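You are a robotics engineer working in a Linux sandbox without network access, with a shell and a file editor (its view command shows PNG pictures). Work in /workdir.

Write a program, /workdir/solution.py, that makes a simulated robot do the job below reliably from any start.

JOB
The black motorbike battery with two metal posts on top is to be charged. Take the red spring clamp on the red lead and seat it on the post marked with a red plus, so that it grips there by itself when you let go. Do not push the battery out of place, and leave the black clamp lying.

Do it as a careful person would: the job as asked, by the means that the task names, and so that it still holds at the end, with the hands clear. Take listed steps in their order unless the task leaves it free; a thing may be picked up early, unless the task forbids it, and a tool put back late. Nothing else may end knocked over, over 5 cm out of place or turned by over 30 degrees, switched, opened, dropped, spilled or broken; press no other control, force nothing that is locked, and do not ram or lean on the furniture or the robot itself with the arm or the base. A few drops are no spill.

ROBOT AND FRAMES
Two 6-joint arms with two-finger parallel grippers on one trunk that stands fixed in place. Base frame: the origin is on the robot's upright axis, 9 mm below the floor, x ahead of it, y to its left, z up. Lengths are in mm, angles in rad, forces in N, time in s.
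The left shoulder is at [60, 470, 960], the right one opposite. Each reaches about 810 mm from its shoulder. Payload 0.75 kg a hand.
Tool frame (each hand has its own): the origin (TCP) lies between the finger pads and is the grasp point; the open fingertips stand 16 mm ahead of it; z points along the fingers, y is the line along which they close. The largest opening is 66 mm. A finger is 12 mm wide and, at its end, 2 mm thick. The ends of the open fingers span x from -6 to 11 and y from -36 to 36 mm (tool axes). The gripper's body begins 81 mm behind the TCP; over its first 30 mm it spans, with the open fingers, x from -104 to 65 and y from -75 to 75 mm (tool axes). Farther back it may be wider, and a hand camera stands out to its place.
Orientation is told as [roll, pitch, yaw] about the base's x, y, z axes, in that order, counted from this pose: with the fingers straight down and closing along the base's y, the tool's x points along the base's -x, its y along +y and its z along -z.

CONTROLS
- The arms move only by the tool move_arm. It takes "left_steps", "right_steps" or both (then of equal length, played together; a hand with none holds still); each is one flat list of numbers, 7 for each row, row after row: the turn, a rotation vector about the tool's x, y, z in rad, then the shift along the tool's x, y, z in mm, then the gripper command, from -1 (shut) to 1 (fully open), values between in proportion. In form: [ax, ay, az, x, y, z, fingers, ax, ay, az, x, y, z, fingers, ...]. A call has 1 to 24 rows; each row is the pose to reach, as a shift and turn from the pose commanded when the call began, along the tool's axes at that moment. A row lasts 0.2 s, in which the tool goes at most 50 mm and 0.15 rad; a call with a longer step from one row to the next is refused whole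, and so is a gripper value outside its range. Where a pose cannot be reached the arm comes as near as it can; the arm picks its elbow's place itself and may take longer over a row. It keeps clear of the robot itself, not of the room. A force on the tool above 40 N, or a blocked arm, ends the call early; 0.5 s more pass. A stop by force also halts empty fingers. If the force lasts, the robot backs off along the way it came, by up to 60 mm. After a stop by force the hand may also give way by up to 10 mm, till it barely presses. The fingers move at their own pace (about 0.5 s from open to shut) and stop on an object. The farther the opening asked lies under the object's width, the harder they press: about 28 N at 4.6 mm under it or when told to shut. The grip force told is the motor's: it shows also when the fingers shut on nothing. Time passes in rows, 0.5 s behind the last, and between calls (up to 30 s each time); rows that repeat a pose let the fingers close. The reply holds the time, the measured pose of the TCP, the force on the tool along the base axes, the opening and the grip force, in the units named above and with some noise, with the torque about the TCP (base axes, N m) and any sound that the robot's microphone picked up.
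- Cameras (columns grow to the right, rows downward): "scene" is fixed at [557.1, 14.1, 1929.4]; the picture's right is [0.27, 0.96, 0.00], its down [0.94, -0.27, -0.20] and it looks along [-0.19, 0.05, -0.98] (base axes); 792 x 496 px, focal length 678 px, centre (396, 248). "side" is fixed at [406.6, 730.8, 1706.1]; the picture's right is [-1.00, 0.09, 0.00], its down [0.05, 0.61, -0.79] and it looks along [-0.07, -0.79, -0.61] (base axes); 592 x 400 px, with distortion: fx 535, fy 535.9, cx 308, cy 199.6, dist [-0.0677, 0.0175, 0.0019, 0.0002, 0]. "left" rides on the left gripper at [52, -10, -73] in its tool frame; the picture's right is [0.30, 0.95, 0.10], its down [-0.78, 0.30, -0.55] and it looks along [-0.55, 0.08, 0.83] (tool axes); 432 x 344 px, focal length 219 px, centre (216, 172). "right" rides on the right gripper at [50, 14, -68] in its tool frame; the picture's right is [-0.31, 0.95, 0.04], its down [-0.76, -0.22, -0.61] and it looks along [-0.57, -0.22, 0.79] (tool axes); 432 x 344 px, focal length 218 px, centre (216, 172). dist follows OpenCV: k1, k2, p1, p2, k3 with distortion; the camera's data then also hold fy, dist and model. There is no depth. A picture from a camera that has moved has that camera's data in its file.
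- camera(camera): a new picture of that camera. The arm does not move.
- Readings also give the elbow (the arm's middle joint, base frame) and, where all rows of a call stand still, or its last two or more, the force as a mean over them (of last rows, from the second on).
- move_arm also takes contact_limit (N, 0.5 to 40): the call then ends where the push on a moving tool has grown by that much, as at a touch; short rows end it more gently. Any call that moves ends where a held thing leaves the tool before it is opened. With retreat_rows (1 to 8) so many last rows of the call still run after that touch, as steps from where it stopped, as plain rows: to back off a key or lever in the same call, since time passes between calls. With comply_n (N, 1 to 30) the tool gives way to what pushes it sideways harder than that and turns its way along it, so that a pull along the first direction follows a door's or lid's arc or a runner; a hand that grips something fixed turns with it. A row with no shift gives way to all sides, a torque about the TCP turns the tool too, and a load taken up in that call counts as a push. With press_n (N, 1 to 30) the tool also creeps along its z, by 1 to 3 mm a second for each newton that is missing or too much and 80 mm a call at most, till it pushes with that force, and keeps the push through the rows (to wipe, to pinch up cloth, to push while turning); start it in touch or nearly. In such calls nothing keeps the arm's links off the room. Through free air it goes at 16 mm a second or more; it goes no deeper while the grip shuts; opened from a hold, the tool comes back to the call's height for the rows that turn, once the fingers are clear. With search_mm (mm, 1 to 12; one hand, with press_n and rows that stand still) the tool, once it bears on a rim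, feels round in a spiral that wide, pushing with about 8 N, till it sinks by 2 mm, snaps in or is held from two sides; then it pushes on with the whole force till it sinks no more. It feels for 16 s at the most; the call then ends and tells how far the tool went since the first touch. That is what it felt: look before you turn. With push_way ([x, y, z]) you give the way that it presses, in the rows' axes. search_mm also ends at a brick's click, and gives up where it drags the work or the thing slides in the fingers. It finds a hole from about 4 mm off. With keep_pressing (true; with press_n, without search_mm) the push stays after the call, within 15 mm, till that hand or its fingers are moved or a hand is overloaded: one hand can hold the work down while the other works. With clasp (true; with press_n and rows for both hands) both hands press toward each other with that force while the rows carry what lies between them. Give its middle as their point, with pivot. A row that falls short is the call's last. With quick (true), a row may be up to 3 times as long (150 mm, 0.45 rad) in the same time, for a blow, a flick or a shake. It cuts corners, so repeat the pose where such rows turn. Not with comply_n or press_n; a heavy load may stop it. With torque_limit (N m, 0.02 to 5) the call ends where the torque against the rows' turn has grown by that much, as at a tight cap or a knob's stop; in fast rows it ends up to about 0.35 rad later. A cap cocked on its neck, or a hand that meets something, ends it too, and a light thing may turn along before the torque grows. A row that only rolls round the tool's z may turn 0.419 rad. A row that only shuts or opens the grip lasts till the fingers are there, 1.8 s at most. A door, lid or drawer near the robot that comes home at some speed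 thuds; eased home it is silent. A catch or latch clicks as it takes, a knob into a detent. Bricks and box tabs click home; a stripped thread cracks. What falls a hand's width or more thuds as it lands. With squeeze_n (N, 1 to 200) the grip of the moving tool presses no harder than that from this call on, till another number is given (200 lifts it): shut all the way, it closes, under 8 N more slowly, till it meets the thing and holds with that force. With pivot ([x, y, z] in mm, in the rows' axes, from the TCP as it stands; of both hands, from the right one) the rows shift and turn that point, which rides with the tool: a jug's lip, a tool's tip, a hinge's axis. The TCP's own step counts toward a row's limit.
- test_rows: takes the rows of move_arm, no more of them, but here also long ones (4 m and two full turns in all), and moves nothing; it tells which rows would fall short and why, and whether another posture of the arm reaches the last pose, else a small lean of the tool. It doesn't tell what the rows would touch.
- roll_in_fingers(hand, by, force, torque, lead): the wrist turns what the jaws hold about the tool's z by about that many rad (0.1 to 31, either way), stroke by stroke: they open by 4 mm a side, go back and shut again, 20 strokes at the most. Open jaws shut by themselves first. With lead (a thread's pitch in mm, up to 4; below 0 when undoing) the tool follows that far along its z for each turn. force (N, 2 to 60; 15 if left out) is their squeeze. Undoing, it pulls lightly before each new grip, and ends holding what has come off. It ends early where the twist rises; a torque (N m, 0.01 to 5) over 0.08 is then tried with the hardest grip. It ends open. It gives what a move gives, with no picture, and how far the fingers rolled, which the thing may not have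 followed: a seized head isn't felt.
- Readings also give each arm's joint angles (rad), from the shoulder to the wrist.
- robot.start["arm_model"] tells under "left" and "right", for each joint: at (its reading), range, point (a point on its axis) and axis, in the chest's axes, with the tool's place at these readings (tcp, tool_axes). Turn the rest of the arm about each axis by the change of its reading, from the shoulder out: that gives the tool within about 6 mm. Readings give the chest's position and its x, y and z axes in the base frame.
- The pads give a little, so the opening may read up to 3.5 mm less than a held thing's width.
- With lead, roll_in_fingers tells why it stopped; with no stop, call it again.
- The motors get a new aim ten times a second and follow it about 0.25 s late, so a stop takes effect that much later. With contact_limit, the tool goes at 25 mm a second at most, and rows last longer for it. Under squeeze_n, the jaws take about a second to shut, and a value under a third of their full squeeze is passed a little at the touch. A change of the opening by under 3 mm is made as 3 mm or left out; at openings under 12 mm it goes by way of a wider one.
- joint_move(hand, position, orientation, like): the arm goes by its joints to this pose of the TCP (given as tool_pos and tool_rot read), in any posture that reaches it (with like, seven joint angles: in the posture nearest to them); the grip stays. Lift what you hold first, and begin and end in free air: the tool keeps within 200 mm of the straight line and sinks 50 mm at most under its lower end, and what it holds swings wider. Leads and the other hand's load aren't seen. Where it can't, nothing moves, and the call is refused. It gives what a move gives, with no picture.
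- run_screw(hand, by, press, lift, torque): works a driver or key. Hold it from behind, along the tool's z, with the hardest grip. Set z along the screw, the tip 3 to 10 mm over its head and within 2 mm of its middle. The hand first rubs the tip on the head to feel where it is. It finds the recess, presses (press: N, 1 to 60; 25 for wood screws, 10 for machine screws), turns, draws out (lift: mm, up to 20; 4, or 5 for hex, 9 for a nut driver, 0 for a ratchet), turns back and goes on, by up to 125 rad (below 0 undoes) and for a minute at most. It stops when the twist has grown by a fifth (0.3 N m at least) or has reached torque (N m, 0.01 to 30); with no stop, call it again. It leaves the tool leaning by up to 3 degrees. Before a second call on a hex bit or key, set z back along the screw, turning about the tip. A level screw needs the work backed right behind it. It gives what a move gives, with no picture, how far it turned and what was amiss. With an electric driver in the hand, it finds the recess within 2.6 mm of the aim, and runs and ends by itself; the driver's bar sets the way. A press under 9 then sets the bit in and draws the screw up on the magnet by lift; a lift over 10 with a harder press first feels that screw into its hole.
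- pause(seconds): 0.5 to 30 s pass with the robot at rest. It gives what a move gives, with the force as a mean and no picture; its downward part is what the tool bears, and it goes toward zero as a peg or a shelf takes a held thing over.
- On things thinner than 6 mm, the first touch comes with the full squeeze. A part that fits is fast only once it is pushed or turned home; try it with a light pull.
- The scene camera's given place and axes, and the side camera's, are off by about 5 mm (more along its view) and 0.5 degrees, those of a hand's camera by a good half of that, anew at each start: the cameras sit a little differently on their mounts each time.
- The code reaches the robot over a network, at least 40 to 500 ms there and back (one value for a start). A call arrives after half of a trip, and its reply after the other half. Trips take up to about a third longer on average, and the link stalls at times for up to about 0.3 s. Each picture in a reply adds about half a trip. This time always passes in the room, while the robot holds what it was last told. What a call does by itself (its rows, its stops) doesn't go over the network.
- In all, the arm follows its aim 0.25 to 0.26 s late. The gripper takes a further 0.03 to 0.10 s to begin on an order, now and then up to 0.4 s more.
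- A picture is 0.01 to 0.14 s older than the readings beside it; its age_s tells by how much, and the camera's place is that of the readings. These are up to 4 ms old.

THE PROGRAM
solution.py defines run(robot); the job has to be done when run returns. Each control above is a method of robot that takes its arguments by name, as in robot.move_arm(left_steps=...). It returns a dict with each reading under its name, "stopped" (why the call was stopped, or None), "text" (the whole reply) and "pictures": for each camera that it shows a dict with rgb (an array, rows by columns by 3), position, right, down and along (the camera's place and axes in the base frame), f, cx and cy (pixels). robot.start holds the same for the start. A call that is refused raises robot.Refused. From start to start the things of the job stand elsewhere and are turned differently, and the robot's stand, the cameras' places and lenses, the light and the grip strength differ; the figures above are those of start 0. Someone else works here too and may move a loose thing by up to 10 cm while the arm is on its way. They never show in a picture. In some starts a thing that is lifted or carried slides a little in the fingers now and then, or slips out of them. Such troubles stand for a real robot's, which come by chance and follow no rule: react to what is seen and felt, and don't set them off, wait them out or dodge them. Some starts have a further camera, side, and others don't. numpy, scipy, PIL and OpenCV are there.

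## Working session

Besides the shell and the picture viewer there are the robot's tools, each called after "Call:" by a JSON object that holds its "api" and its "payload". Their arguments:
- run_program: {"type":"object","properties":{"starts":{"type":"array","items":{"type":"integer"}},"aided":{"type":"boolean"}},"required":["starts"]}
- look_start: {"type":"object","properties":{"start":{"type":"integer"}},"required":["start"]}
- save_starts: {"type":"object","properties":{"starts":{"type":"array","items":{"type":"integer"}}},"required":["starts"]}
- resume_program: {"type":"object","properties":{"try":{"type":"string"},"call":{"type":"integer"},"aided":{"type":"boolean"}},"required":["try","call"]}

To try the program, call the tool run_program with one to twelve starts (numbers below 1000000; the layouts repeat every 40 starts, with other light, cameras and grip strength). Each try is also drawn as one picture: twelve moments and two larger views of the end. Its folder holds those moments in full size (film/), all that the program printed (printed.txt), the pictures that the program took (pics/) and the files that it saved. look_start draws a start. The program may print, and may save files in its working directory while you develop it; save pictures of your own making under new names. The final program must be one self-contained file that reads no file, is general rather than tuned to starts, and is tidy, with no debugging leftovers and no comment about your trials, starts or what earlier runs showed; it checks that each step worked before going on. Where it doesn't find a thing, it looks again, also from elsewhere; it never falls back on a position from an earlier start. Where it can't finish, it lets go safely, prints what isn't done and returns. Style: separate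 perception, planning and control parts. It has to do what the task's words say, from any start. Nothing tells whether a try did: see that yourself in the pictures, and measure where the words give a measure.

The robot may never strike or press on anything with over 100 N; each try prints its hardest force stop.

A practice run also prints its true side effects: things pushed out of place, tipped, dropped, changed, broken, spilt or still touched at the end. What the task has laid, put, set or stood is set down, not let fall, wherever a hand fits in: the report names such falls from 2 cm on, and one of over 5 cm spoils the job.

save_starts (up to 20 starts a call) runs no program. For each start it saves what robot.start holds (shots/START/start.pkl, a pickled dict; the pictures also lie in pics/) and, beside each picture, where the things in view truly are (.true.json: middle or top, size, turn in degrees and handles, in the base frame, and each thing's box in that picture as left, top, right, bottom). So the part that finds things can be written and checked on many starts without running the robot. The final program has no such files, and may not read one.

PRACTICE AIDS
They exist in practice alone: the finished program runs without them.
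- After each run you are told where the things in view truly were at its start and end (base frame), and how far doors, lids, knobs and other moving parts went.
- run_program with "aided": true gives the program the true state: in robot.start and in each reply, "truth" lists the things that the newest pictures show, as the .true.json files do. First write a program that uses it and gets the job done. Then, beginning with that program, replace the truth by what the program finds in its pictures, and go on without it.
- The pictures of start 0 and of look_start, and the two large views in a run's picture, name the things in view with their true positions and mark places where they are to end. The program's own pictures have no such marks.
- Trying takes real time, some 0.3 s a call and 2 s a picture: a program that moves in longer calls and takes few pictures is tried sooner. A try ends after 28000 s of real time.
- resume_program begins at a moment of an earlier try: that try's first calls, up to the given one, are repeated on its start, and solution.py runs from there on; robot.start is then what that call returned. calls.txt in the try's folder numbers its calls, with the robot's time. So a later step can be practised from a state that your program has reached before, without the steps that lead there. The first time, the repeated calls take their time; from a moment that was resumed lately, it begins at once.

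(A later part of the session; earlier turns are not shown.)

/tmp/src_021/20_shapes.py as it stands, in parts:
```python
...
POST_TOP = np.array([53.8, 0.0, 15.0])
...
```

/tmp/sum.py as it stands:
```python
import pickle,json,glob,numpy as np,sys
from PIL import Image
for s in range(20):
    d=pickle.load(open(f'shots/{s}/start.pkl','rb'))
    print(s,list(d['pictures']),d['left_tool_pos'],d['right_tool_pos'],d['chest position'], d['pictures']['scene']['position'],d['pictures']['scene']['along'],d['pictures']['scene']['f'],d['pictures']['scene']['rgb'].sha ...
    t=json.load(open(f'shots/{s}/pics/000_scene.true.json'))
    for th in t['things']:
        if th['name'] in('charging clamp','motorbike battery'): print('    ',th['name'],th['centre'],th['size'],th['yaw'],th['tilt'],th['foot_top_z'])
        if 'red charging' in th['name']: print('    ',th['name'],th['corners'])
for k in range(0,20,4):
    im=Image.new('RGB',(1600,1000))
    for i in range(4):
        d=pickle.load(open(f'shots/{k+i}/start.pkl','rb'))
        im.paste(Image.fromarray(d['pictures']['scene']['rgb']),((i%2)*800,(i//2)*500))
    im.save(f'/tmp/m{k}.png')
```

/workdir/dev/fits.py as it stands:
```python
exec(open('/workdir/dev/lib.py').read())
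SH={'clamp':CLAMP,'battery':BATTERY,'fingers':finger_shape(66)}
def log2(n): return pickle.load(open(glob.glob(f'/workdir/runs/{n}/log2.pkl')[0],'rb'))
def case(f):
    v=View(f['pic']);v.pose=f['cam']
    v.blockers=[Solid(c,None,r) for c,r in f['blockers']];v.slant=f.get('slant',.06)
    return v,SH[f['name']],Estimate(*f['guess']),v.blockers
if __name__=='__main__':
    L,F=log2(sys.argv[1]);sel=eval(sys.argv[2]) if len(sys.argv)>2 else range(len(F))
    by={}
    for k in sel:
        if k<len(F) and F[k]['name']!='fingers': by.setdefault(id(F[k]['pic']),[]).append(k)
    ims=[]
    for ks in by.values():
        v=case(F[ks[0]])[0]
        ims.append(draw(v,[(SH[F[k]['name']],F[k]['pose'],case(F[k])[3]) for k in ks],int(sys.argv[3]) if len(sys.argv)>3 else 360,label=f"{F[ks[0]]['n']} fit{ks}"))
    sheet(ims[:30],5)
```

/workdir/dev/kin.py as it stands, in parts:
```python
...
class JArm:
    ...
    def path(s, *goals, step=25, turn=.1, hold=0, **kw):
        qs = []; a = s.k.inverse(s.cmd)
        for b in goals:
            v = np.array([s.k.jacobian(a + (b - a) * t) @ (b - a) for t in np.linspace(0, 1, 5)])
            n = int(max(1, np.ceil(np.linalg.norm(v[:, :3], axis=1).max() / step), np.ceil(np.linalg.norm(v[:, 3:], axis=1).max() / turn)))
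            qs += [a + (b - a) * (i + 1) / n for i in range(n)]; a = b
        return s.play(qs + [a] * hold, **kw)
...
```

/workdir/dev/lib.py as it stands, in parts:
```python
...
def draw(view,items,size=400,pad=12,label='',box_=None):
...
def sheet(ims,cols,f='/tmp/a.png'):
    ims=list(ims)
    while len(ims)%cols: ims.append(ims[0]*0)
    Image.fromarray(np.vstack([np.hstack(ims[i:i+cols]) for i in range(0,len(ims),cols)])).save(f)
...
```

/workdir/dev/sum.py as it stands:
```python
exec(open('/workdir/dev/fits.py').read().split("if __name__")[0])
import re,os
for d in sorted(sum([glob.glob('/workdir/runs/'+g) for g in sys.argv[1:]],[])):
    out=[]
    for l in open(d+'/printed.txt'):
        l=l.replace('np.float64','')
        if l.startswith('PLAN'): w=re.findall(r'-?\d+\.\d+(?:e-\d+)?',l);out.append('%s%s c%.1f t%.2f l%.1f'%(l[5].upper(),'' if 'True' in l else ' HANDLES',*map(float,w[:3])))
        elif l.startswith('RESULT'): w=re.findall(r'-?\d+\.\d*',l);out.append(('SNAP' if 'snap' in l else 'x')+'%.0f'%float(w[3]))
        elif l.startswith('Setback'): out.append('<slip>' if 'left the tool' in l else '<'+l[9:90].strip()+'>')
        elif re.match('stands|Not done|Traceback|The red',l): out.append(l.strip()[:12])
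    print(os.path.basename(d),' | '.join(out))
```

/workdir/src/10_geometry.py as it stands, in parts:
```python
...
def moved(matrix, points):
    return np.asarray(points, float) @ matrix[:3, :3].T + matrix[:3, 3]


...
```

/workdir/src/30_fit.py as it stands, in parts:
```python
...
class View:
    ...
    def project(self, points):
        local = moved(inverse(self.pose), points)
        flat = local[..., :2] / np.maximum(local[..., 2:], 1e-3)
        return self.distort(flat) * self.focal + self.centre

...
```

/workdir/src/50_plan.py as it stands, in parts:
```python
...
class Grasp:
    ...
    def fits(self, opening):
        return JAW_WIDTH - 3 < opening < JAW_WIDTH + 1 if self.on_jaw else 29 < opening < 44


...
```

Call:
{"api": "run_program", "payload": {"starts": [47,45,15,49,55,40,41,42], "aided": true}}

```text
start 47: the program ran to its end; ended at 334 s after 139 calls; force stops 0; side effects: none; picture: runs/022_start47/film.png
truly, at the start (base frame, mm): charging clamp middle [345.0, 166.0, 897.0], turned -93.0 degrees; motorbike battery middle [376.0, -63.0, 957.0], turned -2.0 degrees; battery pack middle [348.0, -226.0, 915.0], turned -81.0 degrees; charging clamp middle [350.0, 286.0, 897.0], turned -93.0 degrees; red charging lead middle [508.0, 123.0, 893.0]; battery pack middle [477.0, -231.0, 915.0], turned -111.0 degrees; charger mode dial middle [618.0, 115.0, 974.0], turned to 0.0 degrees (shut 0.0, open 90.0); black charging lead middle [486.0, 349.0, 893.0]; battery charger switch middle [622.0, 188.0, 946.0], turned to 0.0 degrees (shut 0.0, open 90.0); tool pack charger switch middle [605.0, -162.0, 946.0], turned to 0.0 degrees (shut 0.0, open 90.0); clean spark plug middle [412.0, -394.0, 898.0], turned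 24.0 degrees; electrics bench first drawer middle [510.0, 108.0, 770.0], slid to 0.0 (shut 0.0, open 440.0)
truly, at the end (base frame, mm): charging clamp middle [430.0, -65.0, 1069.0], turned 177.0 degrees; motorbike battery middle [376.0, -63.0, 957.0], turned -2.0 degrees; clean spark plug middle [412.0, -394.0, 898.0], turned 24.0 degrees; sooty spark plug middle [442.0, -540.0, 898.0], turned 17.0 degrees; charging clamp middle [350.0, 286.0, 897.0], turned -93.0 degrees; black charging lead middle [486.0, 349.0, 893.0]; spark plug tester switch middle [587.0, -531.0, 946.0], turned to 0.0 degrees (shut 0.0, open 90.0); battery pack middle [348.0, -226.0, 915.0], turned -81.0 degrees; spark plug tester hood middle [684.0, -511.0, 1066.0], turned to -0.0 degrees (shut 0.0, open 100.0); spark plug tester test button middle [586.0, -611.0, 929.0], slid to -0.0 (shut 0.0, open 5.0); battery pack middle [477.0, -231.0, 915.0], turned -111.0 degrees
truly, parts that move: charger mode dial turns from 0 (shut) to 90 (open) degrees: 0 at the start, 0 to 0 on the way, 0 at the end; battery charger switch turns from 0 (shut) to 90 (open) degrees: 0 at the start, 0 to 0 on the way, 0 at the end; tool pack charger switch turns from 0 (shut) to 90 (open) degrees: 0 at the start, 0 to 0 on the way, 0 at the end; electrics bench first drawer slides from 0 (shut) to 440 (open) mm: 0 at the start, 0 to 0 on the way, 0 at the end; spark plug tester switch turns from 0 (shut) to 90 (open) degrees: 0 at the start, 0 to 0 on the way, 0 at the end; spark plug tester hood turns from 0 (shut) to 100 (open) degrees: -0 at the start, -0 to -0 on the way, -0 at the end; electrics bench second drawer slides from 0 (shut) to 440 (open) mm: 0 at the start, 0 to 0 on the way, 0 at the end;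 electrics bench third drawer slides from 0 (shut) to 440 (open) mm: 0 at the start, 0 to 0 on the way, 0 at the end

start 45: the program ran to its end; ended at 80 s after 40 calls; force stops 0; side effects: none; picture: runs/022_start45/film.png
truly, at the start (base frame, mm): charging clamp middle [377.0, 196.0, 884.0], turned -91.0 degrees; motorbike battery middle [480.0, 56.0, 948.0], turned -18.0 degrees; clean spark plug middle [435.0, -464.0, 886.0], turned -18.0 degrees; charging clamp middle [379.0, 316.0, 884.0], turned -91.0 degrees; sooty spark plug middle [496.0, -507.0, 886.0], turned 19.0 degrees; red charging lead middle [554.0, 147.0, 880.0]; black charging lead middle [502.0, 376.0, 880.0]; battery pack middle [393.0, -185.0, 903.0], turned -138.0 degrees; charger mode dial middle [652.0, 153.0, 962.0], turned to 0.0 degrees (shut 0.0, open 90.0); spark plug tester switch middle [640.0, -494.0, 934.0], turned to 0.0 degrees (shut 0.0, open 90.0); battery charger switch middle [653.0, 226.0, 934.0], turned to 0.0 degrees (shut 0.0, open 90.0); tail lamp bulb middle [450.0, -766.0, 888.0], turned -31.0 degrees; spark plug tester test button middle [642.0, -574.0, 917.0], slid to -0.0 (shut 0.0, open 5.0); battery pack middle [527.0, -196.0, 903.0], turned -83.0 degrees; spark plug tester hood middle [737.0, -471.0, 1053.0], turned to -0.0 degrees (shut 0.0, open 100.0)
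truly, at the end (base frame, mm): charging clamp middle [524.0, 42.0, 1061.0], turned -168.0 degrees; motorbike battery middle [477.0, 57.0, 948.0], turned -18.0 degrees; clean spark plug middle [435.0, -464.0, 886.0], turned -18.0 degrees; sooty spark plug middle [496.0, -507.0, 886.0], turned 19.0 degrees; charging clamp middle [379.0, 316.0, 884.0], turned -91.0 degrees; black charging lead middle [502.0, 376.0, 880.0]; battery pack middle [393.0, -185.0, 903.0], turned -138.0 degrees; spark plug tester switch middle [640.0, -494.0, 934.0], turned to 0.0 degrees (shut 0.0, open 90.0); tail lamp bulb middle [450.0, -766.0, 888.0], turned -31.0 degrees; spark plug tester test button middle [642.0, -574.0, 917.0], slid to -0.0 (shut 0.0, open 5.0); battery pack middle [527.0, -196.0, 903.0], turned -83.0 degrees; spark plug tester hood middle [737.0, -471.0, 1053.0], turned to -0.0 degrees (shut 0.0, open 100.0)
truly, parts that move: charger mode dial turns from 0 (shut) to 90 (open) degrees: 0 at the start, 0 to 0 on the way, 0 at the end; spark plug tester switch turns from 0 (shut) to 90 (open) degrees: 0 at the start, 0 to 0 on the way, 0 at the end; battery charger switch turns from 0 (shut) to 90 (open) degrees: 0 at the start, 0 to 0 on the way, 0 at the end; spark plug tester test button slides from 0 (shut) to 5 (open) mm: -0 at the start, -0 to -0 on the way, -0 at the end; spark plug tester hood turns from 0 (shut) to 100 (open) degrees: -0 at the start, -0 to -0 on the way, -0 at the end; electrics bench first drawer slides from 0 (shut) to 440 (open) mm: 0 at the start, 0 to 0 on the way, 0 at the end; electrics bench second drawer slides from 0 (shut) to 440 (open) mm: 0 at the start, 0 to 0 on the way, 0 at the end; tool pack charger switch turns from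 0 (shut) to 90 (open) degrees: 0 at the start, 0 to 0 on the way, 0 at the end

start 15: the program ran to its end; ended at 99 s after 43 calls; force stops 0; side effects: none; picture: runs/022_start15/film.png
truly, at the start (base frame, mm): charging clamp middle [406.0, 188.0, 879.0], turned -94.0 degrees; motorbike battery middle [483.0, 25.0, 941.0], turned -17.0 degrees; battery pack middle [400.0, -203.0, 897.0], turned -132.0 degrees; charging clamp middle [414.0, 308.0, 879.0], turned -94.0 degrees; battery pack middle [541.0, -230.0, 897.0], turned -91.0 degrees; black charging lead middle [538.0, 387.0, 875.0]; red charging lead middle [582.0, 133.0, 875.0]; tool pack charger switch middle [661.0, -144.0, 928.0], turned to 0.0 degrees (shut 0.0, open 90.0); clean spark plug middle [384.0, -440.0, 880.0], turned 13.0 degrees
truly, at the end (base frame, mm): charging clamp middle [531.0, 11.0, 1054.0], turned -166.0 degrees; motorbike battery middle [483.0, 25.0, 941.0], turned -17.0 degrees; clean spark plug middle [384.0, -440.0, 880.0], turned 13.0 degrees; sooty spark plug middle [493.0, -519.0, 880.0], turned 16.0 degrees; charging clamp middle [414.0, 308.0, 879.0], turned -94.0 degrees; black charging lead middle [538.0, 387.0, 875.0]; battery pack middle [400.0, -203.0, 897.0], turned -132.0 degrees; spark plug tester switch middle [638.0, -513.0, 928.0], turned to 0.0 degrees (shut 0.0, open 90.0); spark plug tester hood middle [735.0, -494.0, 1048.0], turned to -0.0 degrees (shut 0.0, open 100.0); spark plug tester test button middle [636.0, -593.0, 911.0], slid to -0.0 (shut 0.0, open 5.0)
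truly, parts that move: tool pack charger switch turns from 0 (shut) to 90 (open) degrees: 0 at the start, 0 to 0 on the way, 0 at the end; spark plug tester switch turns from 0 (shut) to 90 (open) degrees: 0 at the start, 0 to 0 on the way, 0 at the end; spark plug tester hood turns from 0 (shut) to 100 (open) degrees: -0 at the start, -0 to -0 on the way, -0 at the end; spark plug tester test button slides from 0 (shut) to 5 (open) mm: -0 at the start, -0 to -0 on the way, -0 at the end; charger mode dial turns from 0 (shut) to 90 (open) degrees: 0 at the start, 0 to 0 on the way, 0 at the end; battery charger switch turns from 0 (shut) to 90 (open) degrees: 0 at the start, 0 to 0 on the way, 0 at the end; electrics bench first drawer slides from 0 (shut) to 440 (open) mm: 0 at the start, 0 to 0 on the way, 0 at the end; electrics bench second drawer slides from 0 (shut) to 440 (open) mm: 0 at the start, 0 to 0 on the way, 0 at the end

start 49: the program ran to its end; ended at 90 s after 41 calls; force stops 0; side effects: none; picture: runs/022_start49/film.png
truly, at the start (base frame, mm): charging clamp middle [381.0, 222.0, 886.0], turned -90.0 degrees; motorbike battery middle [518.0, 60.0, 950.0], turned 34.0 degrees; clean spark plug middle [445.0, -424.0, 887.0], turned 3.0 degrees; charging clamp middle [380.0, 342.0, 886.0], turned -90.0 degrees; sooty spark plug middle [519.0, -502.0, 887.0], turned 26.0 degrees; red charging lead middle [560.0, 175.0, 882.0]; charger mode dial middle [656.0, 184.0, 963.0], turned to 0.0 degrees (shut 0.0, open 90.0); black charging lead middle [511.0, 404.0, 882.0]; battery pack middle [401.0, -162.0, 904.0], turned -114.0 degrees; tail lamp bulb middle [473.0, -738.0, 889.0], turned -30.0 degrees; spark plug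 tester switch middle [658.0, -463.0, 935.0], turned to 0.0 degrees (shut 0.0, open 90.0); battery charger switch middle [656.0, 257.0, 935.0], turned to 0.0 degrees (shut 0.0, open 90.0); spark plug tester test button middle [661.0, -543.0, 918.0], slid to -0.0 (shut 0.0, open 5.0)
truly, at the end (base frame, mm): charging clamp middle [563.0, 78.0, 1063.0], turned -159.0 degrees; motorbike battery middle [520.0, 55.0, 950.0], turned 29.0 degrees; clean spark plug middle [445.0, -424.0, 887.0], turned 3.0 degrees; charging clamp middle [380.0, 342.0, 886.0], turned -90.0 degrees; sooty spark plug middle [519.0, -502.0, 887.0], turned 26.0 degrees; black charging lead middle [511.0, 404.0, 882.0]; battery pack middle [401.0, -162.0, 904.0], turned -114.0 degrees; tail lamp bulb middle [473.0, -738.0, 889.0], turned -30.0 degrees; spark plug tester switch middle [658.0, -463.0, 935.0], turned to 0.0 degrees (shut 0.0, open 90.0); spark plug tester test button middle [661.0, -543.0, 918.0], slid to -0.0 (shut 0.0, open 5.0)
truly, parts that move: charger mode dial turns from 0 (shut) to 90 (open) degrees: 0 at the start, 0 to 0 on the way, 0 at the end; spark plug tester switch turns from 0 (shut) to 90 (open) degrees: 0 at the start, 0 to 0 on the way, 0 at the end; battery charger switch turns from 0 (shut) to 90 (open) degrees: 0 at the start, 0 to 0 on the way, 0 at the end; spark plug tester test button slides from 0 (shut) to 5 (open) mm: -0 at the start, -0 to -0 on the way, -0 at the end; electrics bench first drawer slides from 0 (shut) to 440 (open) mm: 0 at the start, 0 to 0 on the way, 0 at the end; electrics bench second drawer slides from 0 (shut) to 440 (open) mm: 0 at the start, 0 to 0 on the way, 0 at the end; tool pack charger switch turns from 0 (shut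) to 90 (open) degrees: 0 at the start, 0 to 0 on the way, 0 at the end; electrics bench third drawer slides from 0 (shut) to 440 (open) mm: 38.9 at the start, 38.9 to 38.9 on the way, 38.9 at the end

start 55: the program ran to its end; ended at 275 s after 118 calls; force stops 1, the hardest at 44 N; side effects: none; picture: runs/022_start55/film.png
truly, at the start (base frame, mm): charging clamp middle [406.0, 188.0, 879.0], turned -94.0 degrees; motorbike battery middle [483.0, 25.0, 941.0], turned -17.0 degrees; clean spark plug middle [384.0, -440.0, 880.0], turned 13.0 degrees; charging clamp middle [414.0, 308.0, 879.0], turned -94.0 degrees; sooty spark plug middle [493.0, -519.0, 880.0], turned 16.0 degrees; battery pack middle [400.0, -203.0, 897.0], turned -131.0 degrees; red charging lead middle [582.0, 133.0, 875.0]; spark plug tester switch middle [638.0, -513.0, 928.0], turned to 0.0 degrees (shut 0.0, open 90.0); battery pack middle [541.0, -230.0, 897.0], turned -91.0 degrees; charger mode dial middle [679.0, 133.0, 956.0], turned to 0.0 degrees (shut 0.0, open 90.0); black charging lead middle [538.0, 388.0, 875.0]; spark plug tester test button middle [636.0, -593.0, 911.0], slid to -0.0 (shut 0.0, open 5.0); tail lamp bulb middle [436.0, -776.0, 882.0], turned -34.0 degrees; battery charger switch middle [684.0, 206.0, 928.0], turned to 0.0 degrees (shut 0.0, open 90.0); spark plug tester hood middle [736.0, -494.0, 1048.0], turned to -0.0 degrees (shut 0.0, open 100.0)
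truly, at the end (base frame, mm): charging clamp middle [531.0, 11.0, 1054.0], turned -162.0 degrees; motorbike battery middle [483.0, 26.0, 941.0], turned -17.0 degrees; clean spark plug middle [384.0, -440.0, 880.0], turned 13.0 degrees; sooty spark plug middle [493.0, -519.0, 880.0], turned 16.0 degrees; charging clamp middle [414.0, 308.0, 879.0], turned -94.0 degrees; battery pack middle [400.0, -203.0, 897.0], turned -131.0 degrees; black charging lead middle [538.0, 388.0, 875.0]; spark plug tester switch middle [638.0, -513.0, 928.0], turned to 0.0 degrees (shut 0.0, open 90.0); battery pack middle [541.0, -230.0, 897.0], turned -91.0 degrees; spark plug tester test button middle [636.0, -593.0, 911.0], slid to -0.0 (shut 0.0, open 5.0); tail lamp bulb middle [436.0, -776.0, 882.0], turned -34.0 degrees; spark plug tester hood middle [736.0, -494.0, 1048.0], turned to -0.0 degrees (shut 0.0, open 100.0)
truly, parts that move: spark plug tester switch turns from 0 (shut) to 90 (open) degrees: 0 at the start, 0 to 0 on the way, 0 at the end; charger mode dial turns from 0 (shut) to 90 (open) degrees: 0 at the start, 0 to 0 on the way, 0 at the end; spark plug tester test button slides from 0 (shut) to 5 (open) mm: -0 at the start, -0 to -0 on the way, -0 at the end; battery charger switch turns from 0 (shut) to 90 (open) degrees: 0 at the start, 0 to 0 on the way, 0 at the end; spark plug tester hood turns from 0 (shut) to 100 (open) degrees: -0 at the start, -0 to -0 on the way, -0 at the end; electrics bench first drawer slides from 0 (shut) to 440 (open) mm: 0 at the start, 0 to 0 on the way, 0 at the end; electrics bench second drawer slides from 0 (shut) to 440 (open) mm: 0 at the start, 0 to 0 on the way, 0 at the end; tool pack charger switch turns from 0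 (shut) to 90 (open) degrees: 0 at the start, 0 to 0 on the way, 0 at the end

start 40: the program ran to its end; ended at 92 s after 43 calls; force stops 0; side effects: none; picture: runs/022_start40/film.png
truly, at the start (base frame, mm): charging clamp middle [410.0, 46.0, 896.0], turned -93.0 degrees; motorbike battery middle [496.0, -129.0, 959.0], turned 55.0 degrees; battery pack middle [418.0, -341.0, 915.0], turned -100.0 degrees; hand brush middle [469.0, 684.0, 928.0], turned -98.0 degrees; battery pack middle [537.0, -365.0, 915.0], turned -87.0 degrees; charging clamp middle [415.0, 166.0, 896.0], turned -93.0 degrees; clean spark plug middle [453.0, -502.0, 898.0], turned 48.0 degrees
truly, at the end (base frame, mm): charging clamp middle [523.0, -81.0, 1070.0], turned -114.0 degrees; motorbike battery middle [496.0, -129.0, 959.0], turned 55.0 degrees; clean spark plug middle [453.0, -502.0, 898.0], turned 48.0 degrees; battery pack middle [418.0, -341.0, 915.0], turned -100.0 degrees; hand brush middle [469.0, 684.0, 928.0], turned -98.0 degrees; battery pack middle [537.0, -365.0, 915.0], turned -87.0 degrees; sooty spark plug middle [510.0, -660.0, 898.0], turned 17.0 degrees; charging clamp middle [415.0, 166.0, 896.0], turned -93.0 degrees
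truly, parts that move: electrics bench first drawer slides from 0 (shut) to 440 (open) mm: 65 at the start, 65 to 65 on the way, 65 at the end; battery charger switch turns from 0 (shut) to 90 (open) degrees: 0 at the start, 0 to 0 on the way, 0 at the end; charger mode dial turns from 0 (shut) to 90 (open) degrees: 0 at the start, 0 to 0 on the way, 0 at the end; tool pack charger switch turns from 0 (shut) to 90 (open) degrees: 0 at the start, 0 to 0 on the way, 0 at the end

start 41: the program ran to its end; ended at 88 s after 40 calls; force stops 0; side effects: none; picture: runs/022_start41/film.png
truly, at the start (base frame, mm): charging clamp middle [524.0, -345.0, 879.0], turned -128.0 degrees; motorbike battery middle [476.0, -595.0, 939.0], turned -77.0 degrees; battery pack middle [302.0, -663.0, 897.0], turned -113.0 degrees; charging clamp middle [598.0, -251.0, 879.0], turned -128.0 degrees
truly, at the end (base frame, mm): charging clamp middle [488.0, -647.0, 1051.0], turned -92.0 degrees; motorbike battery middle [476.0, -595.0, 939.0], turned -77.0 degrees; red charging lead middle [574.0, -555.0, 969.0]; battery pack middle [302.0, -663.0, 897.0], turned -113.0 degrees; battery pack middle [389.0, -759.0, 897.0], turned -144.0 degrees
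truly, parts that move: charger mode dial turns from 0 (shut) to 90 (open) degrees: 0 at the start, 0 to 0 on the way, 0 at the end; battery charger switch turns from 0 (shut) to 90 (open) degrees: 0 at the start, 0 to 0 on the way, 0 at the end; electrics bench first drawer slides from 0 (shut) to 440 (open) mm: 0 at the start, 0 to 0 on the way, 0 at the end; electrics bench second drawer slides from 0 (shut) to 440 (open) mm: 0 at the start, 0 to 0 on the way, 0 at the end; tool pack charger switch turns from 0 (shut) to 90 (open) degrees: 0 at the start, 0 to 0 on the way, 0 at the end; electrics bench third drawer slides from 0 (shut) to 440 (open) mm: 0 at the start, 0 to 0 on the way, 0 at the end; injectors drawer slides from 0 (shut) to 133 (open) mm: 0 at the start, 0 to 0 on the way, 0 at the end; spark plug tester switch turns from 0 (shut) to 90 (open) degrees: 0 at the start, 0 to 0 on the way, 0 at the end

start 42: the program ran to its end; ended at 79 s after 40 calls; force stops 0; side effects: none; picture: runs/022_start42/film.png
truly, at the start (base frame, mm): charging clamp middle [419.0, 142.0, 894.0], turned -90.0 degrees; motorbike battery middle [487.0, 5.0, 954.0], turned -174.0 degrees; clean spark plug middle [466.0, -519.0, 895.0], turned 45.0 degrees; charging clamp middle [420.0, 262.0, 894.0], turned -90.0 degrees; battery pack middle [442.0, -259.0, 912.0], turned -86.0 degrees; sooty spark plug middle [545.0, -560.0, 895.0], turned 20.0 degrees; battery pack middle [571.0, -272.0, 912.0], turned -89.0 degrees; spark plug tester switch middle [689.0, -545.0, 943.0], turned to 0.0 degrees (shut 0.0, open 90.0)
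truly, at the end (base frame, mm): charging clamp middle [433.0, 0.0, 1066.0], turned -114.0 degrees; motorbike battery middle [487.0, 5.0, 954.0], turned -174.0 degrees; clean spark plug middle [466.0, -519.0, 895.0], turned 45.0 degrees; battery pack middle [442.0, -259.0, 912.0], turned -86.0 degrees; sooty spark plug middle [545.0, -560.0, 895.0], turned 20.0 degrees; charging clamp middle [420.0, 262.0, 894.0], turned -90.0 degrees; hand brush middle [454.0, 781.0, 925.0], turned -95.0 degrees; battery pack middle [571.0, -272.0, 912.0], turned -89.0 degrees; black charging lead middle [577.0, 340.0, 890.0]; spark plug tester switch middle [689.0, -545.0, 943.0], turned to 0.0 degrees (shut 0.0, open 90.0)
truly, parts that move: spark plug tester switch turns from 0 (shut) to 90 (open) degrees: 0 at the start, 0 to 0 on the way, 0 at the end; charger mode dial turns from 0 (shut) to 90 (open) degrees: 0 at the start, 0 to 0 on the way, 0 at the end; battery charger switch turns from 0 (shut) to 90 (open) degrees: 0 at the start, 0 to 0 on the way, 0 at the end; electrics bench first drawer slides from 0 (shut) to 440 (open) mm: 0 at the start, 0 to 0 on the way, 0 at the end; electrics bench second drawer slides from 0 (shut) to 440 (open) mm: 0 at the start, 0 to 0 on the way, 0 at the end; tool pack charger switch turns from 0 (shut) to 90 (open) degrees: 0 at the start, 0 to 0 on the way, 0 at the end; electrics bench third drawer slides from 0 (shut) to 440 (open) mm: 0 at the start, 0 to 0 on the way, 0 at the end
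```

```bash
cd /workdir && export OMP_NUM_THREADS=1 OPENBLAS_NUM_THREADS=1 && python dev/sum.py '022*'; cat dev/seat.py; python dev/seat.py 022_start47 022_start55; R='022*' python dev/ev2.py
```

```text
022_start15 L c0.3 t0.37 l0.0 | SNAP21 | stands True | The red clam
022_start40 L c0.6 t0.23 l-0.1 | SNAP26 | stands True | The red clam
022_start41 R c0.2 t0.30 l0.0 | SNAP16 | stands True | The red clam
022_start42 L c0.2 t0.30 l0.0 | SNAP18 | stands True | The red clam
022_start45 L c0.5 t0.30 l-0.1 | SNAP19 | stands True | The red clam
022_start47 L c0.3 t0.23 l0.0 | x33 | x36 | x36 | x35 | x35 | <the clamp did not snap on.> | L c0.3 t0.23 l0.0 | SNAP21 | stands True | The red clam
022_start49 L c0.2 t0.30 l0.0 | SNAP19 | stands True | The red clam
022_start55 L c0.3 t0.37 l0.0 | <slip> | L c0.3 t0.37 l0.0 | <the left arm: stopped in row 1 (left hand): the force on the tool passed its limi> | <the clamp has shifted too far between the fingers.> | L c0.3 t0.37 l0.0 | SNAP20 | stands True | The red clam
exec(open('/workdir/dev/fits.py').read().split("if __name__")[0])
for run in sys.argv[1:]:
    L,F=log2(run);print('==',run)
    for line in open(f'/workdir/runs/{run}/printed.txt'):
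        w=line.split()
        if len(w)>2 and w[1]=='cam':
            T=L[int(w[0])][1].get('truth',[]);b=[t for t in T if t['name'][:5]=='motor'];c=[t for t in T if t['name']=='charging clamp' and t['tilt']<12]
            if b and c:
                b,c=b[0],c[0];a=np.radians(b['yaw']);p=np.add(b['centre'],(54*np.cos(a),54*np.sin(a),111));a=np.radians(c['yaw']+90)
                print('   ',w[0],'true(x to hand,y,z)',(turn(Z*(a+np.pi)).T@(c['centre']-p)).round(1),'tilt',c['tilt'])
        elif w and w[0] in('AT','RESULT','Setback:') or line.startswith('seat miss'): print(line.strip()[:110])
        elif line.startswith('held tip'): print('      ',line.strip())
        elif line.startswith('hover'): print(held[:50],line[:10])
    print()
== 022_start47
       held tip [-8.73  0.01  5.47] 0.23
       held tip [-8.59  0.2   5.49] 0.23
       held tip [-8.46  0.14  5.39] 0.24
       held tip [-8.51  0.31  5.36] 0.23
seat miss [37.54 16.58 28.98] [-0.02 -0.38 -0.01]
       held tip [-8.5   0.18  5.33] 0.23
seat miss [ 7.44  2.74 16.27] [-0.   -0.31 -0.01]
    28 true(x to hand,y,z) [-7.3  4.6 21. ] tilt 8
       held tip [-8.61  0.05  5.4 ] 0.23
seat miss [-1.5   5.24 21.39] [ 0.   -0.14 -0.02]
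    30 true(x to hand,y,z) [-0.1 -0.  26. ] tilt 1
       held tip [-8.61  0.01  5.48] 0.22
seat miss [ 0.6  -2.18 23.02] [ 0.   -0.01  0.01]
AT [ 0.22 -0.24  4.21]
RESULT 25.0 [-11.29   8.09  33.19]  [ 1.02 -1.54 -6.09]
    37 true(x to hand,y,z) [-3.3  3.9  0. ] tilt 1
    41 true(x to hand,y,z) [-1.4  3.4 28. ] tilt 1
       held tip [-8.76 -0.03  4.94] 0.21
seat miss [ 0.23 -0.3  24.68] [-0.02 -0.02  0.  ]
AT [0.11 0.17 4.48]
RESULT 24.32976160815938 [-3.04  3.89 35.68]  [ 1.31 -1.93 -5.62]
    48 true(x to hand,y,z) [-0.4  3.1  0. ] tilt 1
    52 true(x to hand,y,z) [-0.6  2.2 31. ] tilt 2
       held tip [-8.81 -0.06  4.56] 0.21
seat miss [-1.25 -2.16 30.9 ] [0.   0.01 0.  ]
AT [-0.22 -0.77  4.75]
RESULT 23.608099698548056 [-3.56  2.08 35.55]  [ 0.68 -1.57 -1.85]
    58 true(x to hand,y,z) [-2.7  6.7  1. ] tilt 2
    62 true(x to hand,y,z) [-0.2  4.1 26. ] tilt 1
       held tip [-8.86 -0.07  4.57] 0.21
seat miss [ 0.36  0.4  24.34] [ 0.02  0.02 -0.01]
AT [-0.02 -0.03  4.13]
RESULT 23.958109885990588 [-7.07  8.2  34.76]  [ 1.18 -1.13 -2.87]
    68 true(x to hand,y,z) [-0.5  7.3  1. ] tilt 1
    72 true(x to hand,y,z) [-1.1  4.4 27. ] tilt 0
       held tip [-8.89 -0.07  4.59] 0.21
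seat miss [-1.33 -0.71 24.88] [ 0.   -0.    0.01]
AT [-0.31 -0.47  6.33]
RESULT 24.417135932989513 [-1.94  0.99 35.11]  [ 1.59 -1.27 -4.47]
    79 true(x to hand,y,z) [-0.4  3.1  0. ] tilt 0
Setback: the clamp did not snap on.
    82 true(x to hand,y,z) [0.6 2.9 2. ] tilt 0
       held tip [-8.67  0.08  4.99] 0.23
       held tip [-8.42  0.19  4.96] 0.22
       held tip [-8.3   0.25  4.9 ] 0.23
       held tip [-8.31  0.23  4.88] 0.22
seat miss [39.06  6.75 26.42] [-0.   -0.39 -0.02]
       held tip [-8.33  0.26  4.88] 0.22
seat miss [ 6.57  1.08 18.8 ] [-0.   -0.33  0.  ]
    124 true(x to hand,y,z) [-7.3  2.5 20. ] tilt 9
       held tip [-8.4   0.22  4.86] 0.22
seat miss [-0.75  3.41 20.21] [-0.   -0.14 -0.02]
    126 true(x to hand,y,z) [-2.2  1.9 26. ] tilt 0
       held tip [-8.4   0.12  4.85] 0.23
seat miss [-2.46  2.78 25.59] [-0.    0.01 -0.01]
AT [0.21 0.87 5.09]
RESULT 12.0 [-0.73  3.06 20.67] snap [ 1.51 -0.03 -1.41]
    131 true(x to hand,y,z) [ 0.9 -1.   1. ] tilt 0
    135 true(x to hand,y,z) [-0.1 -0.   1. ] tilt 0
    138 true(x to hand,y,z) [-0.1 -0.   1. ] tilt 0
    139 true(x to hand,y,z) [-0.1 -0.   1. ] tilt 0

== 022_start55
       held tip [-8.15  0.11  3.1 ] 0.37
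Setback: the left arm: stopped in row 7 (left hand): the held thing left the tool; the commanded pose is now t
Setback: the left arm: stopped in row 1 (left hand): the force on the tool passed its limit at 44 N (the readi
       held tip [-7.79 -0.13  6.14] 0.37
Setback: the clamp has shifted too far between the fingers.
       held tip [-0.15  0.04  3.52] 0.4
       held tip [-0.01  0.08  3.54] 0.4
       held tip [-0.03  0.09  4.2 ] 0.28
       held tip [0.05 0.1  4.12] 0.27
seat miss [42.23  0.12 26.43] [ 0.   -0.36 -0.01]
       held tip [0.12 0.09 4.09] 0.27
seat miss [10.57  2.85 15.1 ] [ 0.01 -0.28  0.  ]
    103 true(x to hand,y,z) [-0.   0.7 19. ] tilt 6
       held tip [0.29 0.1  5.47] 0.29
seat miss [ 1.78 -1.7  15.24] [-0.   -0.09 -0.  ]
    105 true(x to hand,y,z) [ 2.8  2.9 22. ] tilt 1
       held tip [0.41 0.12 5.33] 0.29
seat miss [ 0.83  0.29 18.24] [-0.  0. -0.]
AT [-0.44  0.12  5.02]
RESULT 12.0 [ 2.45 -0.25 20.39] snap [ 0.96 -0.28 -1.58]
    111 true(x to hand,y,z) [1.6 2.2 2. ] tilt 2
    115 true(x to hand,y,z) [1.9 3.2 2. ] tilt 2
    118 true(x to hand,y,z) [1.9 3.2 2. ] tilt 2

start15 p0.84  0.2 -0.4 q9|p0.63  1.3  0.2 q9|p0.55 -0.2 -0.4 q9|p0.38  1.0  0.3 q10|p0.17  1.0 -0.1 q7
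start40 p0.61 -0.3 -0.5 q9|p0.67  2.7 -0.3 q9|p0.56 -0.6 -1.0 q10|p0.37 -0.7 -0.6 q10|p0.23 -0.8 -0.3 q9
start41 p0.81  0.9 -2.0 q10|p0.63  0.0  0.3 q7|p0.55 -0.2 -0.0 q10|p0.39 -0.1  0.6 q9|p0.30 -0.6  0.1 q10
start42 p0.82 -0.2  0.7 q10|p0.61 -0.6  0.9 q9|p0.55 -0.1  0.2 q9|p0.37  0.2  0.2 q9|p0.31  0.3  0.8 q9
start45 p0.83  0.3  3.2 q10|p0.61  0.9  2.8 q9|p0.55  0.8  1.9 q9|p0.38  2.6  2.3 q9|p0.34  2.4  3.2 q10
start47 p0.88 -0.6 -1.1 q9|p0.61 -0.3  0.9 q10|p0.55  0.1  0.5 q10|p0.36 -0.0  0.4 q9
start47 p0.80  0.4  1.5 q9|p0.62  0.1  1.2 q9|p0.55  0.1  0.5 q10|p0.37  0.3  1.0 q10|p0.22  0.1  0.9 q9
start49 p0.80 -9.5 -4.3 q9|p0.62 -10.0 -2.9 q10|p0.55 -5.4 -1.1 q10|p0.38 -3.0 -1.2 q9|p0.29 -0.3 -1.8 q10
start55 p0.81 -0.6 -1.1 q10|p0.63  0.2  0.4 q9|p0.55  1.3 -0.3 q9|p0.38  0.8  0.7 q9|p0.29  0.9  0.3 q10
rms final [1.26 1.2  1.  ] mean [ 0.25  0.4  -0.66] v1 [3.5  1.46 0.58] unseen 0
```

```bash
cd /workdir && export OMP_NUM_THREADS=1 OPENBLAS_NUM_THREADS=1 && sed -n '/^28 cam/,/^42 /p' runs/022_start47/printed.txt | cut -c1-130; cat > dev/top.py <<'E'
exec(open('/workdir/dev/fits.py').read().split("if __name__")[0])
ims=[]
for a in sys.argv[1:]:
  run,ns=a.split(':');L,F=log2(run)
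  for n in map(int,ns.split(',')):
    f=max([f for f in F if f['n']==n and f['name']=='battery'],key=lambda f:f['support']);v,sh,g,b=case(f)
    c=v.project(moved(f['pose'],POST_TOP))
    ims.append(draw(v,[(sh,f['pose'],b)],500,label=f"{run} {n} q{f['support'][0]:.2f}",box_=(c[0],110,110))[:260])
sheet(ims,3)
E
python dev/top.py 022_start47:26,28,30,41,52,126
```

```text
28 cam left ([427.0, -73.0, 1089.0], -168.0, 8) ([376.0, -63.0, 957.0], -2.0, 0)
      fit28 clamp [ 435.9  -56.3 1057.4] d [ 0.1 -0.1 -0. ] [ 1.  -0.4 -0.8] Q 0.84
held tip [-8.61  0.05  5.4 ] 0.23
      fit29 battery [ 385.2  -57.4 1023.2] d [ 3.6  4.  -2.2] [0.9 0.1 1. ] Q 0.92
seat miss [-1.5   5.24 21.39] [ 0.   -0.14 -0.02]
29 l line_up>settle 65.0 [440.7, -45.0, 1071.7] e,w 1.3 0.482 F [0.0, -0.2, 4.7] gap 21.0  
30 cam left ([430.0, -65.0, 1094.0], -167.0, 1) ([376.0, -63.0, 957.0], -2.0, 0)
      fit30 clamp [ 442.4  -52.  1058.5] d [ 0. -0. -0.] [ 1.  -0.2 -0.7] Q 0.79
held tip [-8.61  0.01  5.48] 0.22
      fit31 battery [ 386.6  -56.3 1023.8] d [1.4 1.1 0.7] [0.3 0.1 0.6] Q 0.33
      fit32 battery [ 386.6  -56.3 1023.8] d [1.4 1.1 0.7] [0.3 0.1 0.6] Q 0.33
      fit33 battery [ 384.2  -56.3 1024.1] d [-1.   1.1  0.9] [-0.5  0.4 -0.3] Q 0.28
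      fit34 battery [ 386.5  -56.3 1023.9] d [1.4 1.1 0.8] [0.3 0.2 0.7] Q 0.35
      fit35 battery [ 386.5  -56.2 1023.8] d [1.4 1.1 0.8] [0.3 0.2 0.6] Q 0.36
      fit36 battery [ 385.7  -58.2 1023.4] d [ 0.5 -0.8  0.1] [-0.1 -0.5  0.1] Q 0.3
      fit37 battery [ 382.8  -55.5 1023.8] d [-2.4  2.   0.6] [ 0.2 -0.1 -0.5] Q 0.29
      fit38 battery [ 385.7  -62.  1024.3] d [ 0.4 -4.6  0.8] [-0.6  0.5  0.7] Q 0.23
      fit39 battery [ 383.3  -57.2 1022.6] d [-1.9  0.3 -0.7] [-0.1  0.5  0.1] Q 0.21
seat miss [ 0.6  -2.18 23.02] [ 0.   -0.01  0.01]
31 l push_on>settle 69.9 [439.0, -46.5, 1051.7] e,w 1.33 0.496 F [0.2, -0.4, 5.2] gap 21.0  
AT [ 0.22 -0.24  4.21]
32 l push_on>press 72.7 [438.5, -47.2, 1043.4] e,w 1.34 0.496 F [1.67, -1.74, 11.63] gap 21.0  
33 l push_on>press 75.3 [439.0, -47.2, 1042.5] e,w 1.34 0.492 F [0.24, -0.52, 19.01] gap 21.0  
34 l push_on>press 78.0 [439.4, -47.4, 1042.2] e,w 1.34 0.487 F [-2.95, 2.16, 25.71] gap 21.0  
35 l push_on>press 80.6 [439.8, -47.8, 1041.7] e,w 1.34 0.483 F [-7.03, 5.85, 32.53] gap 21.0  
36 l push_on>press 82.3 [439.8, -47.8, 1041.4] e,w 1.34 0.483 F [-11.29, 8.09, 33.19] gap 21.0  
RESULT 25.0 [-11.29   8.09  33.19]  [ 1.02 -1.54 -6.09]
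37 cam left ([427.0, -69.0, 1068.0], -166.0, 1) ([376.0, -63.0, 957.0], -2.0, 0)
38 l push_on>press 88.4 [438.1, -47.1, 1043.3] e,w 1.34 0.499 F [-0.3, 0.9, 4.3] gap 21.0  
39 l push_on>press 89.9 [438.1, -47.1, 1043.3] e,w 1.34 0.499 F [-0.07, -0.12, 3.44] gap 21.0  
40 l line_up>settle 94.0 [439.1, -46.1, 1071.9] e,w 1.3 0.487 F [0.8, -0.2, 4.7] gap 21.0  
41 cam left ([427.0, -67.0, 1096.0], -167.0, 1) ([376.0, -63.0, 957.0], -2.0, 0)
      fit40 clamp [ 440.8  -52.8 1060.3] d [ 0.2 -0.1  0.7] [-0.3 -1.  -0.6] Q 0.75
held tip [-8.76 -0.03  4.94] 0.21
      fit41 battery [ 387.8  -54.7 1020.7] d [ 2.8  2.8 -2.2] [ 0.5 -0.6  0.2] Q 0.33
      fit42 battery [ 387.8  -54.7 1020.7] d [ 2.8  2.8 -2.2] [ 0.5 -0.6  0.2] Q 0.33
      fit43 battery [ 384.1  -58.1 1025.2] d [-1.2 -0.7  1.9] [-0.7  0.5 -0.2] Q 0.32
      fit44 battery [ 387.8  -54.7 1020.7] d [ 2.8  2.8 -2.2] [ 0.5 -0.6  0.2] Q 0.33
      fit45 battery [ 384.5  -54.2 1024.5] d [-0.6  3.1  1.5] [0.7 0.  0.2] Q 0.25
      fit46 battery [ 384.3  -58.2 1024.7] d [-1.  -0.8  1.4] [-0.  -0.1 -0.4] Q 0.28
      fit47 battery [ 384.   -58.  1025.3] d [-1.3 -0.7  2. ] [-0.6  0.6 -0.3] Q 0.32
      fit48 battery [ 384.   -58.  1025.2] d [-1.2 -0.7  1.9] [-0.7  0.5 -0.2] Q 0.33
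      fit49 battery [ 383.4  -57.  1023.1] d [-1.8  0.5 -0.2] [ 0.   0.9 -0.6] Q 0.46
seat miss [ 0.23 -0.3  24.68] [-0.02 -0.02  0.  ]
42 l push_on>settle 98.8 [438.6, -43.9, 1051.4] e,w 1.34 0.508 F [-3.4, 2.3, 3.1] gap 21.0  
```

View /tmp/a.png

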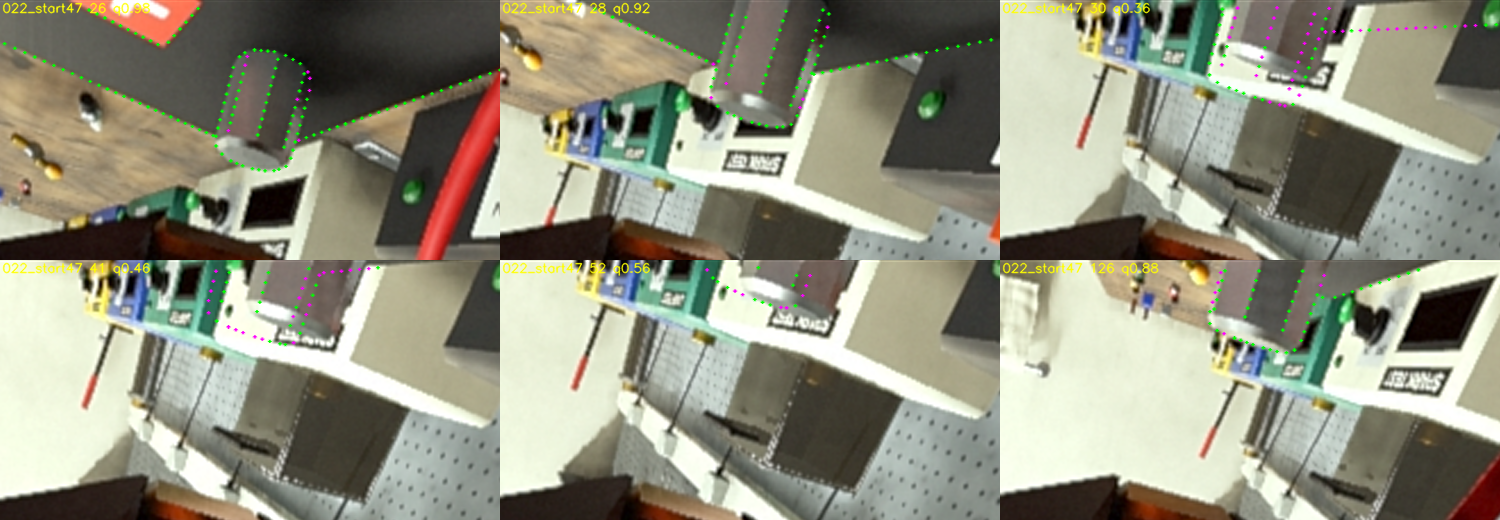

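```bash
cd /workdir && export OMP_NUM_THREADS=1 OPENBLAS_NUM_THREADS=1 && grep -v "fit[0-9]* battery" runs/022_start55/printed.txt | grep -B22 -A32 -m1 "passed its limit" | cut -c1-210; cat > dev/qual.py <<'E'
exec(open('/workdir/dev/fits.py').read().split("if __name__")[0])
import re,os
Q={}
for d in sorted(sum([glob.glob('/workdir/runs/'+g) for g in sys.argv[1:]],[])):
    ph='start';n=0;cam='-';best={}
    for l in open(d+'/printed.txt'):
        w=l.split()
        if len(w)>2 and w[0].isdigit():
            n=int(w[0])
            if w[1]=='cam': cam='hand' if w[2] in('left','right') else 'fixed'
            else: ph=[x for x in w[2].split('>') if x not in('pick_up','travel','settle')][0]
        elif w and re.match(r'fit\d',w[0]):
            k=(ph if cam=='hand' else '',cam,w[1],n);best[k]=max(best.get(k,0),float(w[-1]))
    for k,q in best.items(): Q.setdefault(k[:3],[]).append((q,os.path.basename(d).replace('_start','/')+':%d'%k[3]))
for k,v in sorted(Q.items()): v.sort();print(k,len(v),'med %.2f'%v[len(v)//2][0],*['%.2f@%s'%x for x in v[:5] if x[0]<.72])
E
python dev/qual.py '020*' '022*'
```

```text
miss [22.37  2.66  8.51]
38 l take_hold>settle 84.8 [362.7, 219.1, 886.9] e,w 1.32 1.515 F [-4.8, 5.2, 11.2] gap 41.7  
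39 l take_hold>settle 87.7 [359.7, 219.6, 886.5] e,w 1.32 1.524 F [1.0, 0.0, 17.1] gap 42.0  
40 l take_hold>settle 90.6 [357.9, 221.8, 886.7] e,w 1.33 1.52 F [12.3, -5.8, 21.7] gap 42.0  
41 l take_hold>settle 93.6 [358.7, 220.9, 886.4] e,w 1.33 1.525 F [5.1, 0.6, 21.4] gap 42.0  
42 cam left ([483.0, 25.0, 941.0], -17.0, 2)
      fit35 clamp [339.9 229.6 881.2] d [-0.3  0.   0.1] [-0.   0.4 -0.1] Q 0.95
miss [0.35 1.62 6.86]
43 l take_hold>settle 97.3 [359.2, 221.1, 886.4] e,w 1.33 1.518 F [6.7, -2.6, 23.7] gap 42.0  
44 l take_hold>settle 100.3 [356.8, 221.7, 886.5] e,w 1.33 1.522 F [12.3, -4.6, 27.5] gap 41.7  
45 l take_hold>settle 103.2 [357.4, 223.8, 886.5] e,w 1.34 1.524 F [8.5, -1.3, 29.7] gap 42.3  
46 l take_hold>settle 106.2 [357.2, 222.3, 886.5] e,w 1.33 1.525 F [3.5, 1.4, 28.6] gap 42.3  
47 cam left ([483.0, 25.0, 941.0], -17.0, 2)
      fit36 clamp [339.8 229.3 881.2] d [ 0.   0.3 -0. ] [-0.   0.1 -0. ] Q 0.95
miss [0.28 0.72 4.91]
48 l take_hold>settle 109.9 [356.7, 222.1, 886.5] e,w 1.33 1.525 F [-1.6, 5.8, 27.2] gap 42.3  
49 l take_hold>settle 112.8 [355.4, 222.4, 886.3] e,w 1.33 1.531 F [-1.1, 6.5, 29.5] gap 41.7  
50 l take_hold>settle 115.7 [355.2, 222.9, 886.3] e,w 1.33 1.532 F [6.1, 3.0, 31.6] gap 41.7  
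51 l take_hold>settle 118.6 [355.1, 223.6, 886.2] e,w 1.34 1.534 F [-2.8, 9.1, 33.3] gap 41.4  
52 cam left ([483.0, 25.0, 941.0], -17.0, 2)
      fit37 clamp [340.1 229.3 881.1] d [-0.2 -0.1  0.3] [0. 0. 0.] Q 0.96
miss [0.1  0.24 1.95]
53 l pick_up>take_hold>set_opening 121.5 [355.4, 224.4, 886.6] e,w 1.34 1.536 F [-1.34, 8.44, 34.79] gap 22.2 stopped in row 1 (left hand): the force on the tool passed its limit at 44 N (the readings are from 
Setback: the left arm: stopped in row 1 (left hand): the force on the tool passed its limit at 44 N (the readings are from after the stop); the commanded pose is now the measured one.
54 cam scene ([483.0, 25.0, 941.0], -17.0, 2)
55 cam left ([483.0, 25.0, 941.0], -17.0, 2)
      fit40 clamp [340.3 229.1 881.2] d [-0.1  0.2  0.4] [-0.1  0.1  0.4] Q 0.91
held tip [-7.79 -0.13  6.14] 0.37
seat cost 0.2596318129677564 2.0943951023931953
56 l find_post>travel 129.8 [483.5, 106.0, 1147.3] e,w 0.99 1.056 F [-13.2, 7.2, -5.5] gap 21.0  
57 l find_post>travel 131.2 [495.9, 98.9, 1103.6] e,w 0.99 1.052 F [-3.0, 2.5, 2.3] gap 21.0  
58 cam left ([506.0, 61.0, 1102.0], -167.0, 82) ([483.0, 25.0, 941.0], -17.0, 2)
      fit41 clamp [ 496.3   97.7 1084.6] d [-1.3 -0.1 -2. ] [ 0.5  4.2 -0. ] Q 0.24
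      fit42 clamp [ 497.4   92.8 1087. ] d [-5.2 -0.1  1.9] [ 0.3 22.5 -0.2] Q 0.32
      fit43 clamp [ 494.7  102.3 1098.2] d [-2.7  0.3  3.4] [-0.9 -0.8 -0.3] Q 0.3
      fit44 clamp [ 494.5  106.  1100.9] d [-0.6 -0.4 -1.7] [-0.2  4.7 -0. ] Q 0.55
      fit45 clamp [ 494.9  104.3 1096.9] d [-1.1 -0.3  1.1] [ -0.3 -14.4  -0.4] Q 0.32
      fit46 clamp [ 495.2  102.4 1095. ] d [-0.7 -0.2  2.9] [-0.6  8.4 -0.6] Q 0.9
      fit47 clamp [ 495.2  102.4 1095. ] d [ 1.  -0.2  2.7] [-0.5 -5.9 -0.7] Q 0.9
      fit48 clamp [ 495.2  102.7 1095.1] d [ 3.  -0.2  2.7] [ -0.5 -20.3  -0.8] Q 0.9
      fit49 clamp [ 495.   103.3 1093.3] d [ 3.7 -0.1  1.9] [  0.1 -16.2  -0.2] Q 0.24
      fit50 clamp [ 495.9   99.9 1083.3] d [-3.  -0.2 -3.6] [ 0.1  5.9 -0.2] Q 0.25
      fit51 clamp [ 497.4   93.1 1087. ] d [-4.9 -0.1  1.7] [ 0.3 22.1 -0.2] Q 0.32
      fit52 clamp [ 497.4   93.1 1087.2] d [-2.7 -0.1  0.8] [ 0.1  8.9 -0.2] Q 0.32
      fit53 clamp [ 497.3   93.2 1087.4] d [-0.4 -0.1  0.4] [ 0.2 -4.7 -0.2] Q 0.34
      fit54 clamp [ 498.1   89.9 1088.2] d [-1.5 -0.2 -0.1] [-0.5 -0.5  0.1] Q 0.32
Setback: the clamp has shifted too far between the fingers.
59 l put_down>travel 139.3 [392.1, 194.2, 1184.9] e,w 0.66 1.859 F [1.29, -0.08, -8.15] gap 21.0  
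60 cam left ([422.0, 192.0, 1157.0], -96.0, 122) ([483.0, 25.0, 941.0], -17.0, 2)
      fit55 clamp [ 385.3  195.  1179.9] d [ 0.  -0.2  1. ] [-0.6 -3.5 -0.3] Q 0.75
61 l put_down>travel 143.2 [385.5, 196.5, 1026.8] e,w 1.19 1.529 F [13.67, -12.52, 3.94] gap 21.0  
62 l put_down>touch_down 147.7 [367.3, 199.9, 917.5] e,w 1.54 1.143 F [11.6, -9.7, 1.9] gap 21.0  
63 l touch_down>settle 150.8 [361.5, 208.6, 935.3] e,w 1.53 1.211 F [1.2, -1.2, 4.9] gap 21.0  
64 l touch_down>settle 153.4 [364.8, 199.5, 920.6] e,w 1.54 1.148 F [1.0, 1.5, 5.3] gap 21.0  
65 l touch_down>press 155.1 [364.2, 199.9, 917.8] e,w 1.55 1.136 F [1.96, -0.75, 6.22] gap 21.0  
('', '-', 'fingers') 14 med 0.92
('', 'fixed', 'battery') 59 med 0.97
('', 'fixed', 'clamp') 36 med 0.88 0.53@022/47:138 0.66@022/40:43 0.66@022/49:41 0.71@022/15:43
('approach', 'hand', 'clamp') 21 med 0.89
('approach', 'hand', 'fingers') 15 med 0.81 0.43@020/13:7 0.61@022/45:5 0.63@020/13:33 0.68@020/13:101
('find_post', 'hand', 'battery') 16 med 0.95
('find_post', 'hand', 'clamp') 17 med 0.86
('lift', 'hand', 'clamp') 36 med 0.87
('line_up', 'hand', 'battery') 72 med 0.93 0.36@022/47:30 0.46@022/47:41 0.53@022/47:62 0.55@022/47:72 0.56@022/47:52
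('line_up', 'hand', 'clamp') 73 med 0.84 0.68@022/45:27 0.69@022/45:29
('push_on', 'hand', 'clamp') 1 med 0.72
('put_down', 'hand', 'clamp') 2 med 0.79
('release', 'hand', 'clamp') 14 med 0.88
('release', 'hand', 'fingers') 7 med 0.78 0.60@022/45:37 0.66@022/49:38
('take_hold', 'hand', 'clamp') 73 med 0.92
```

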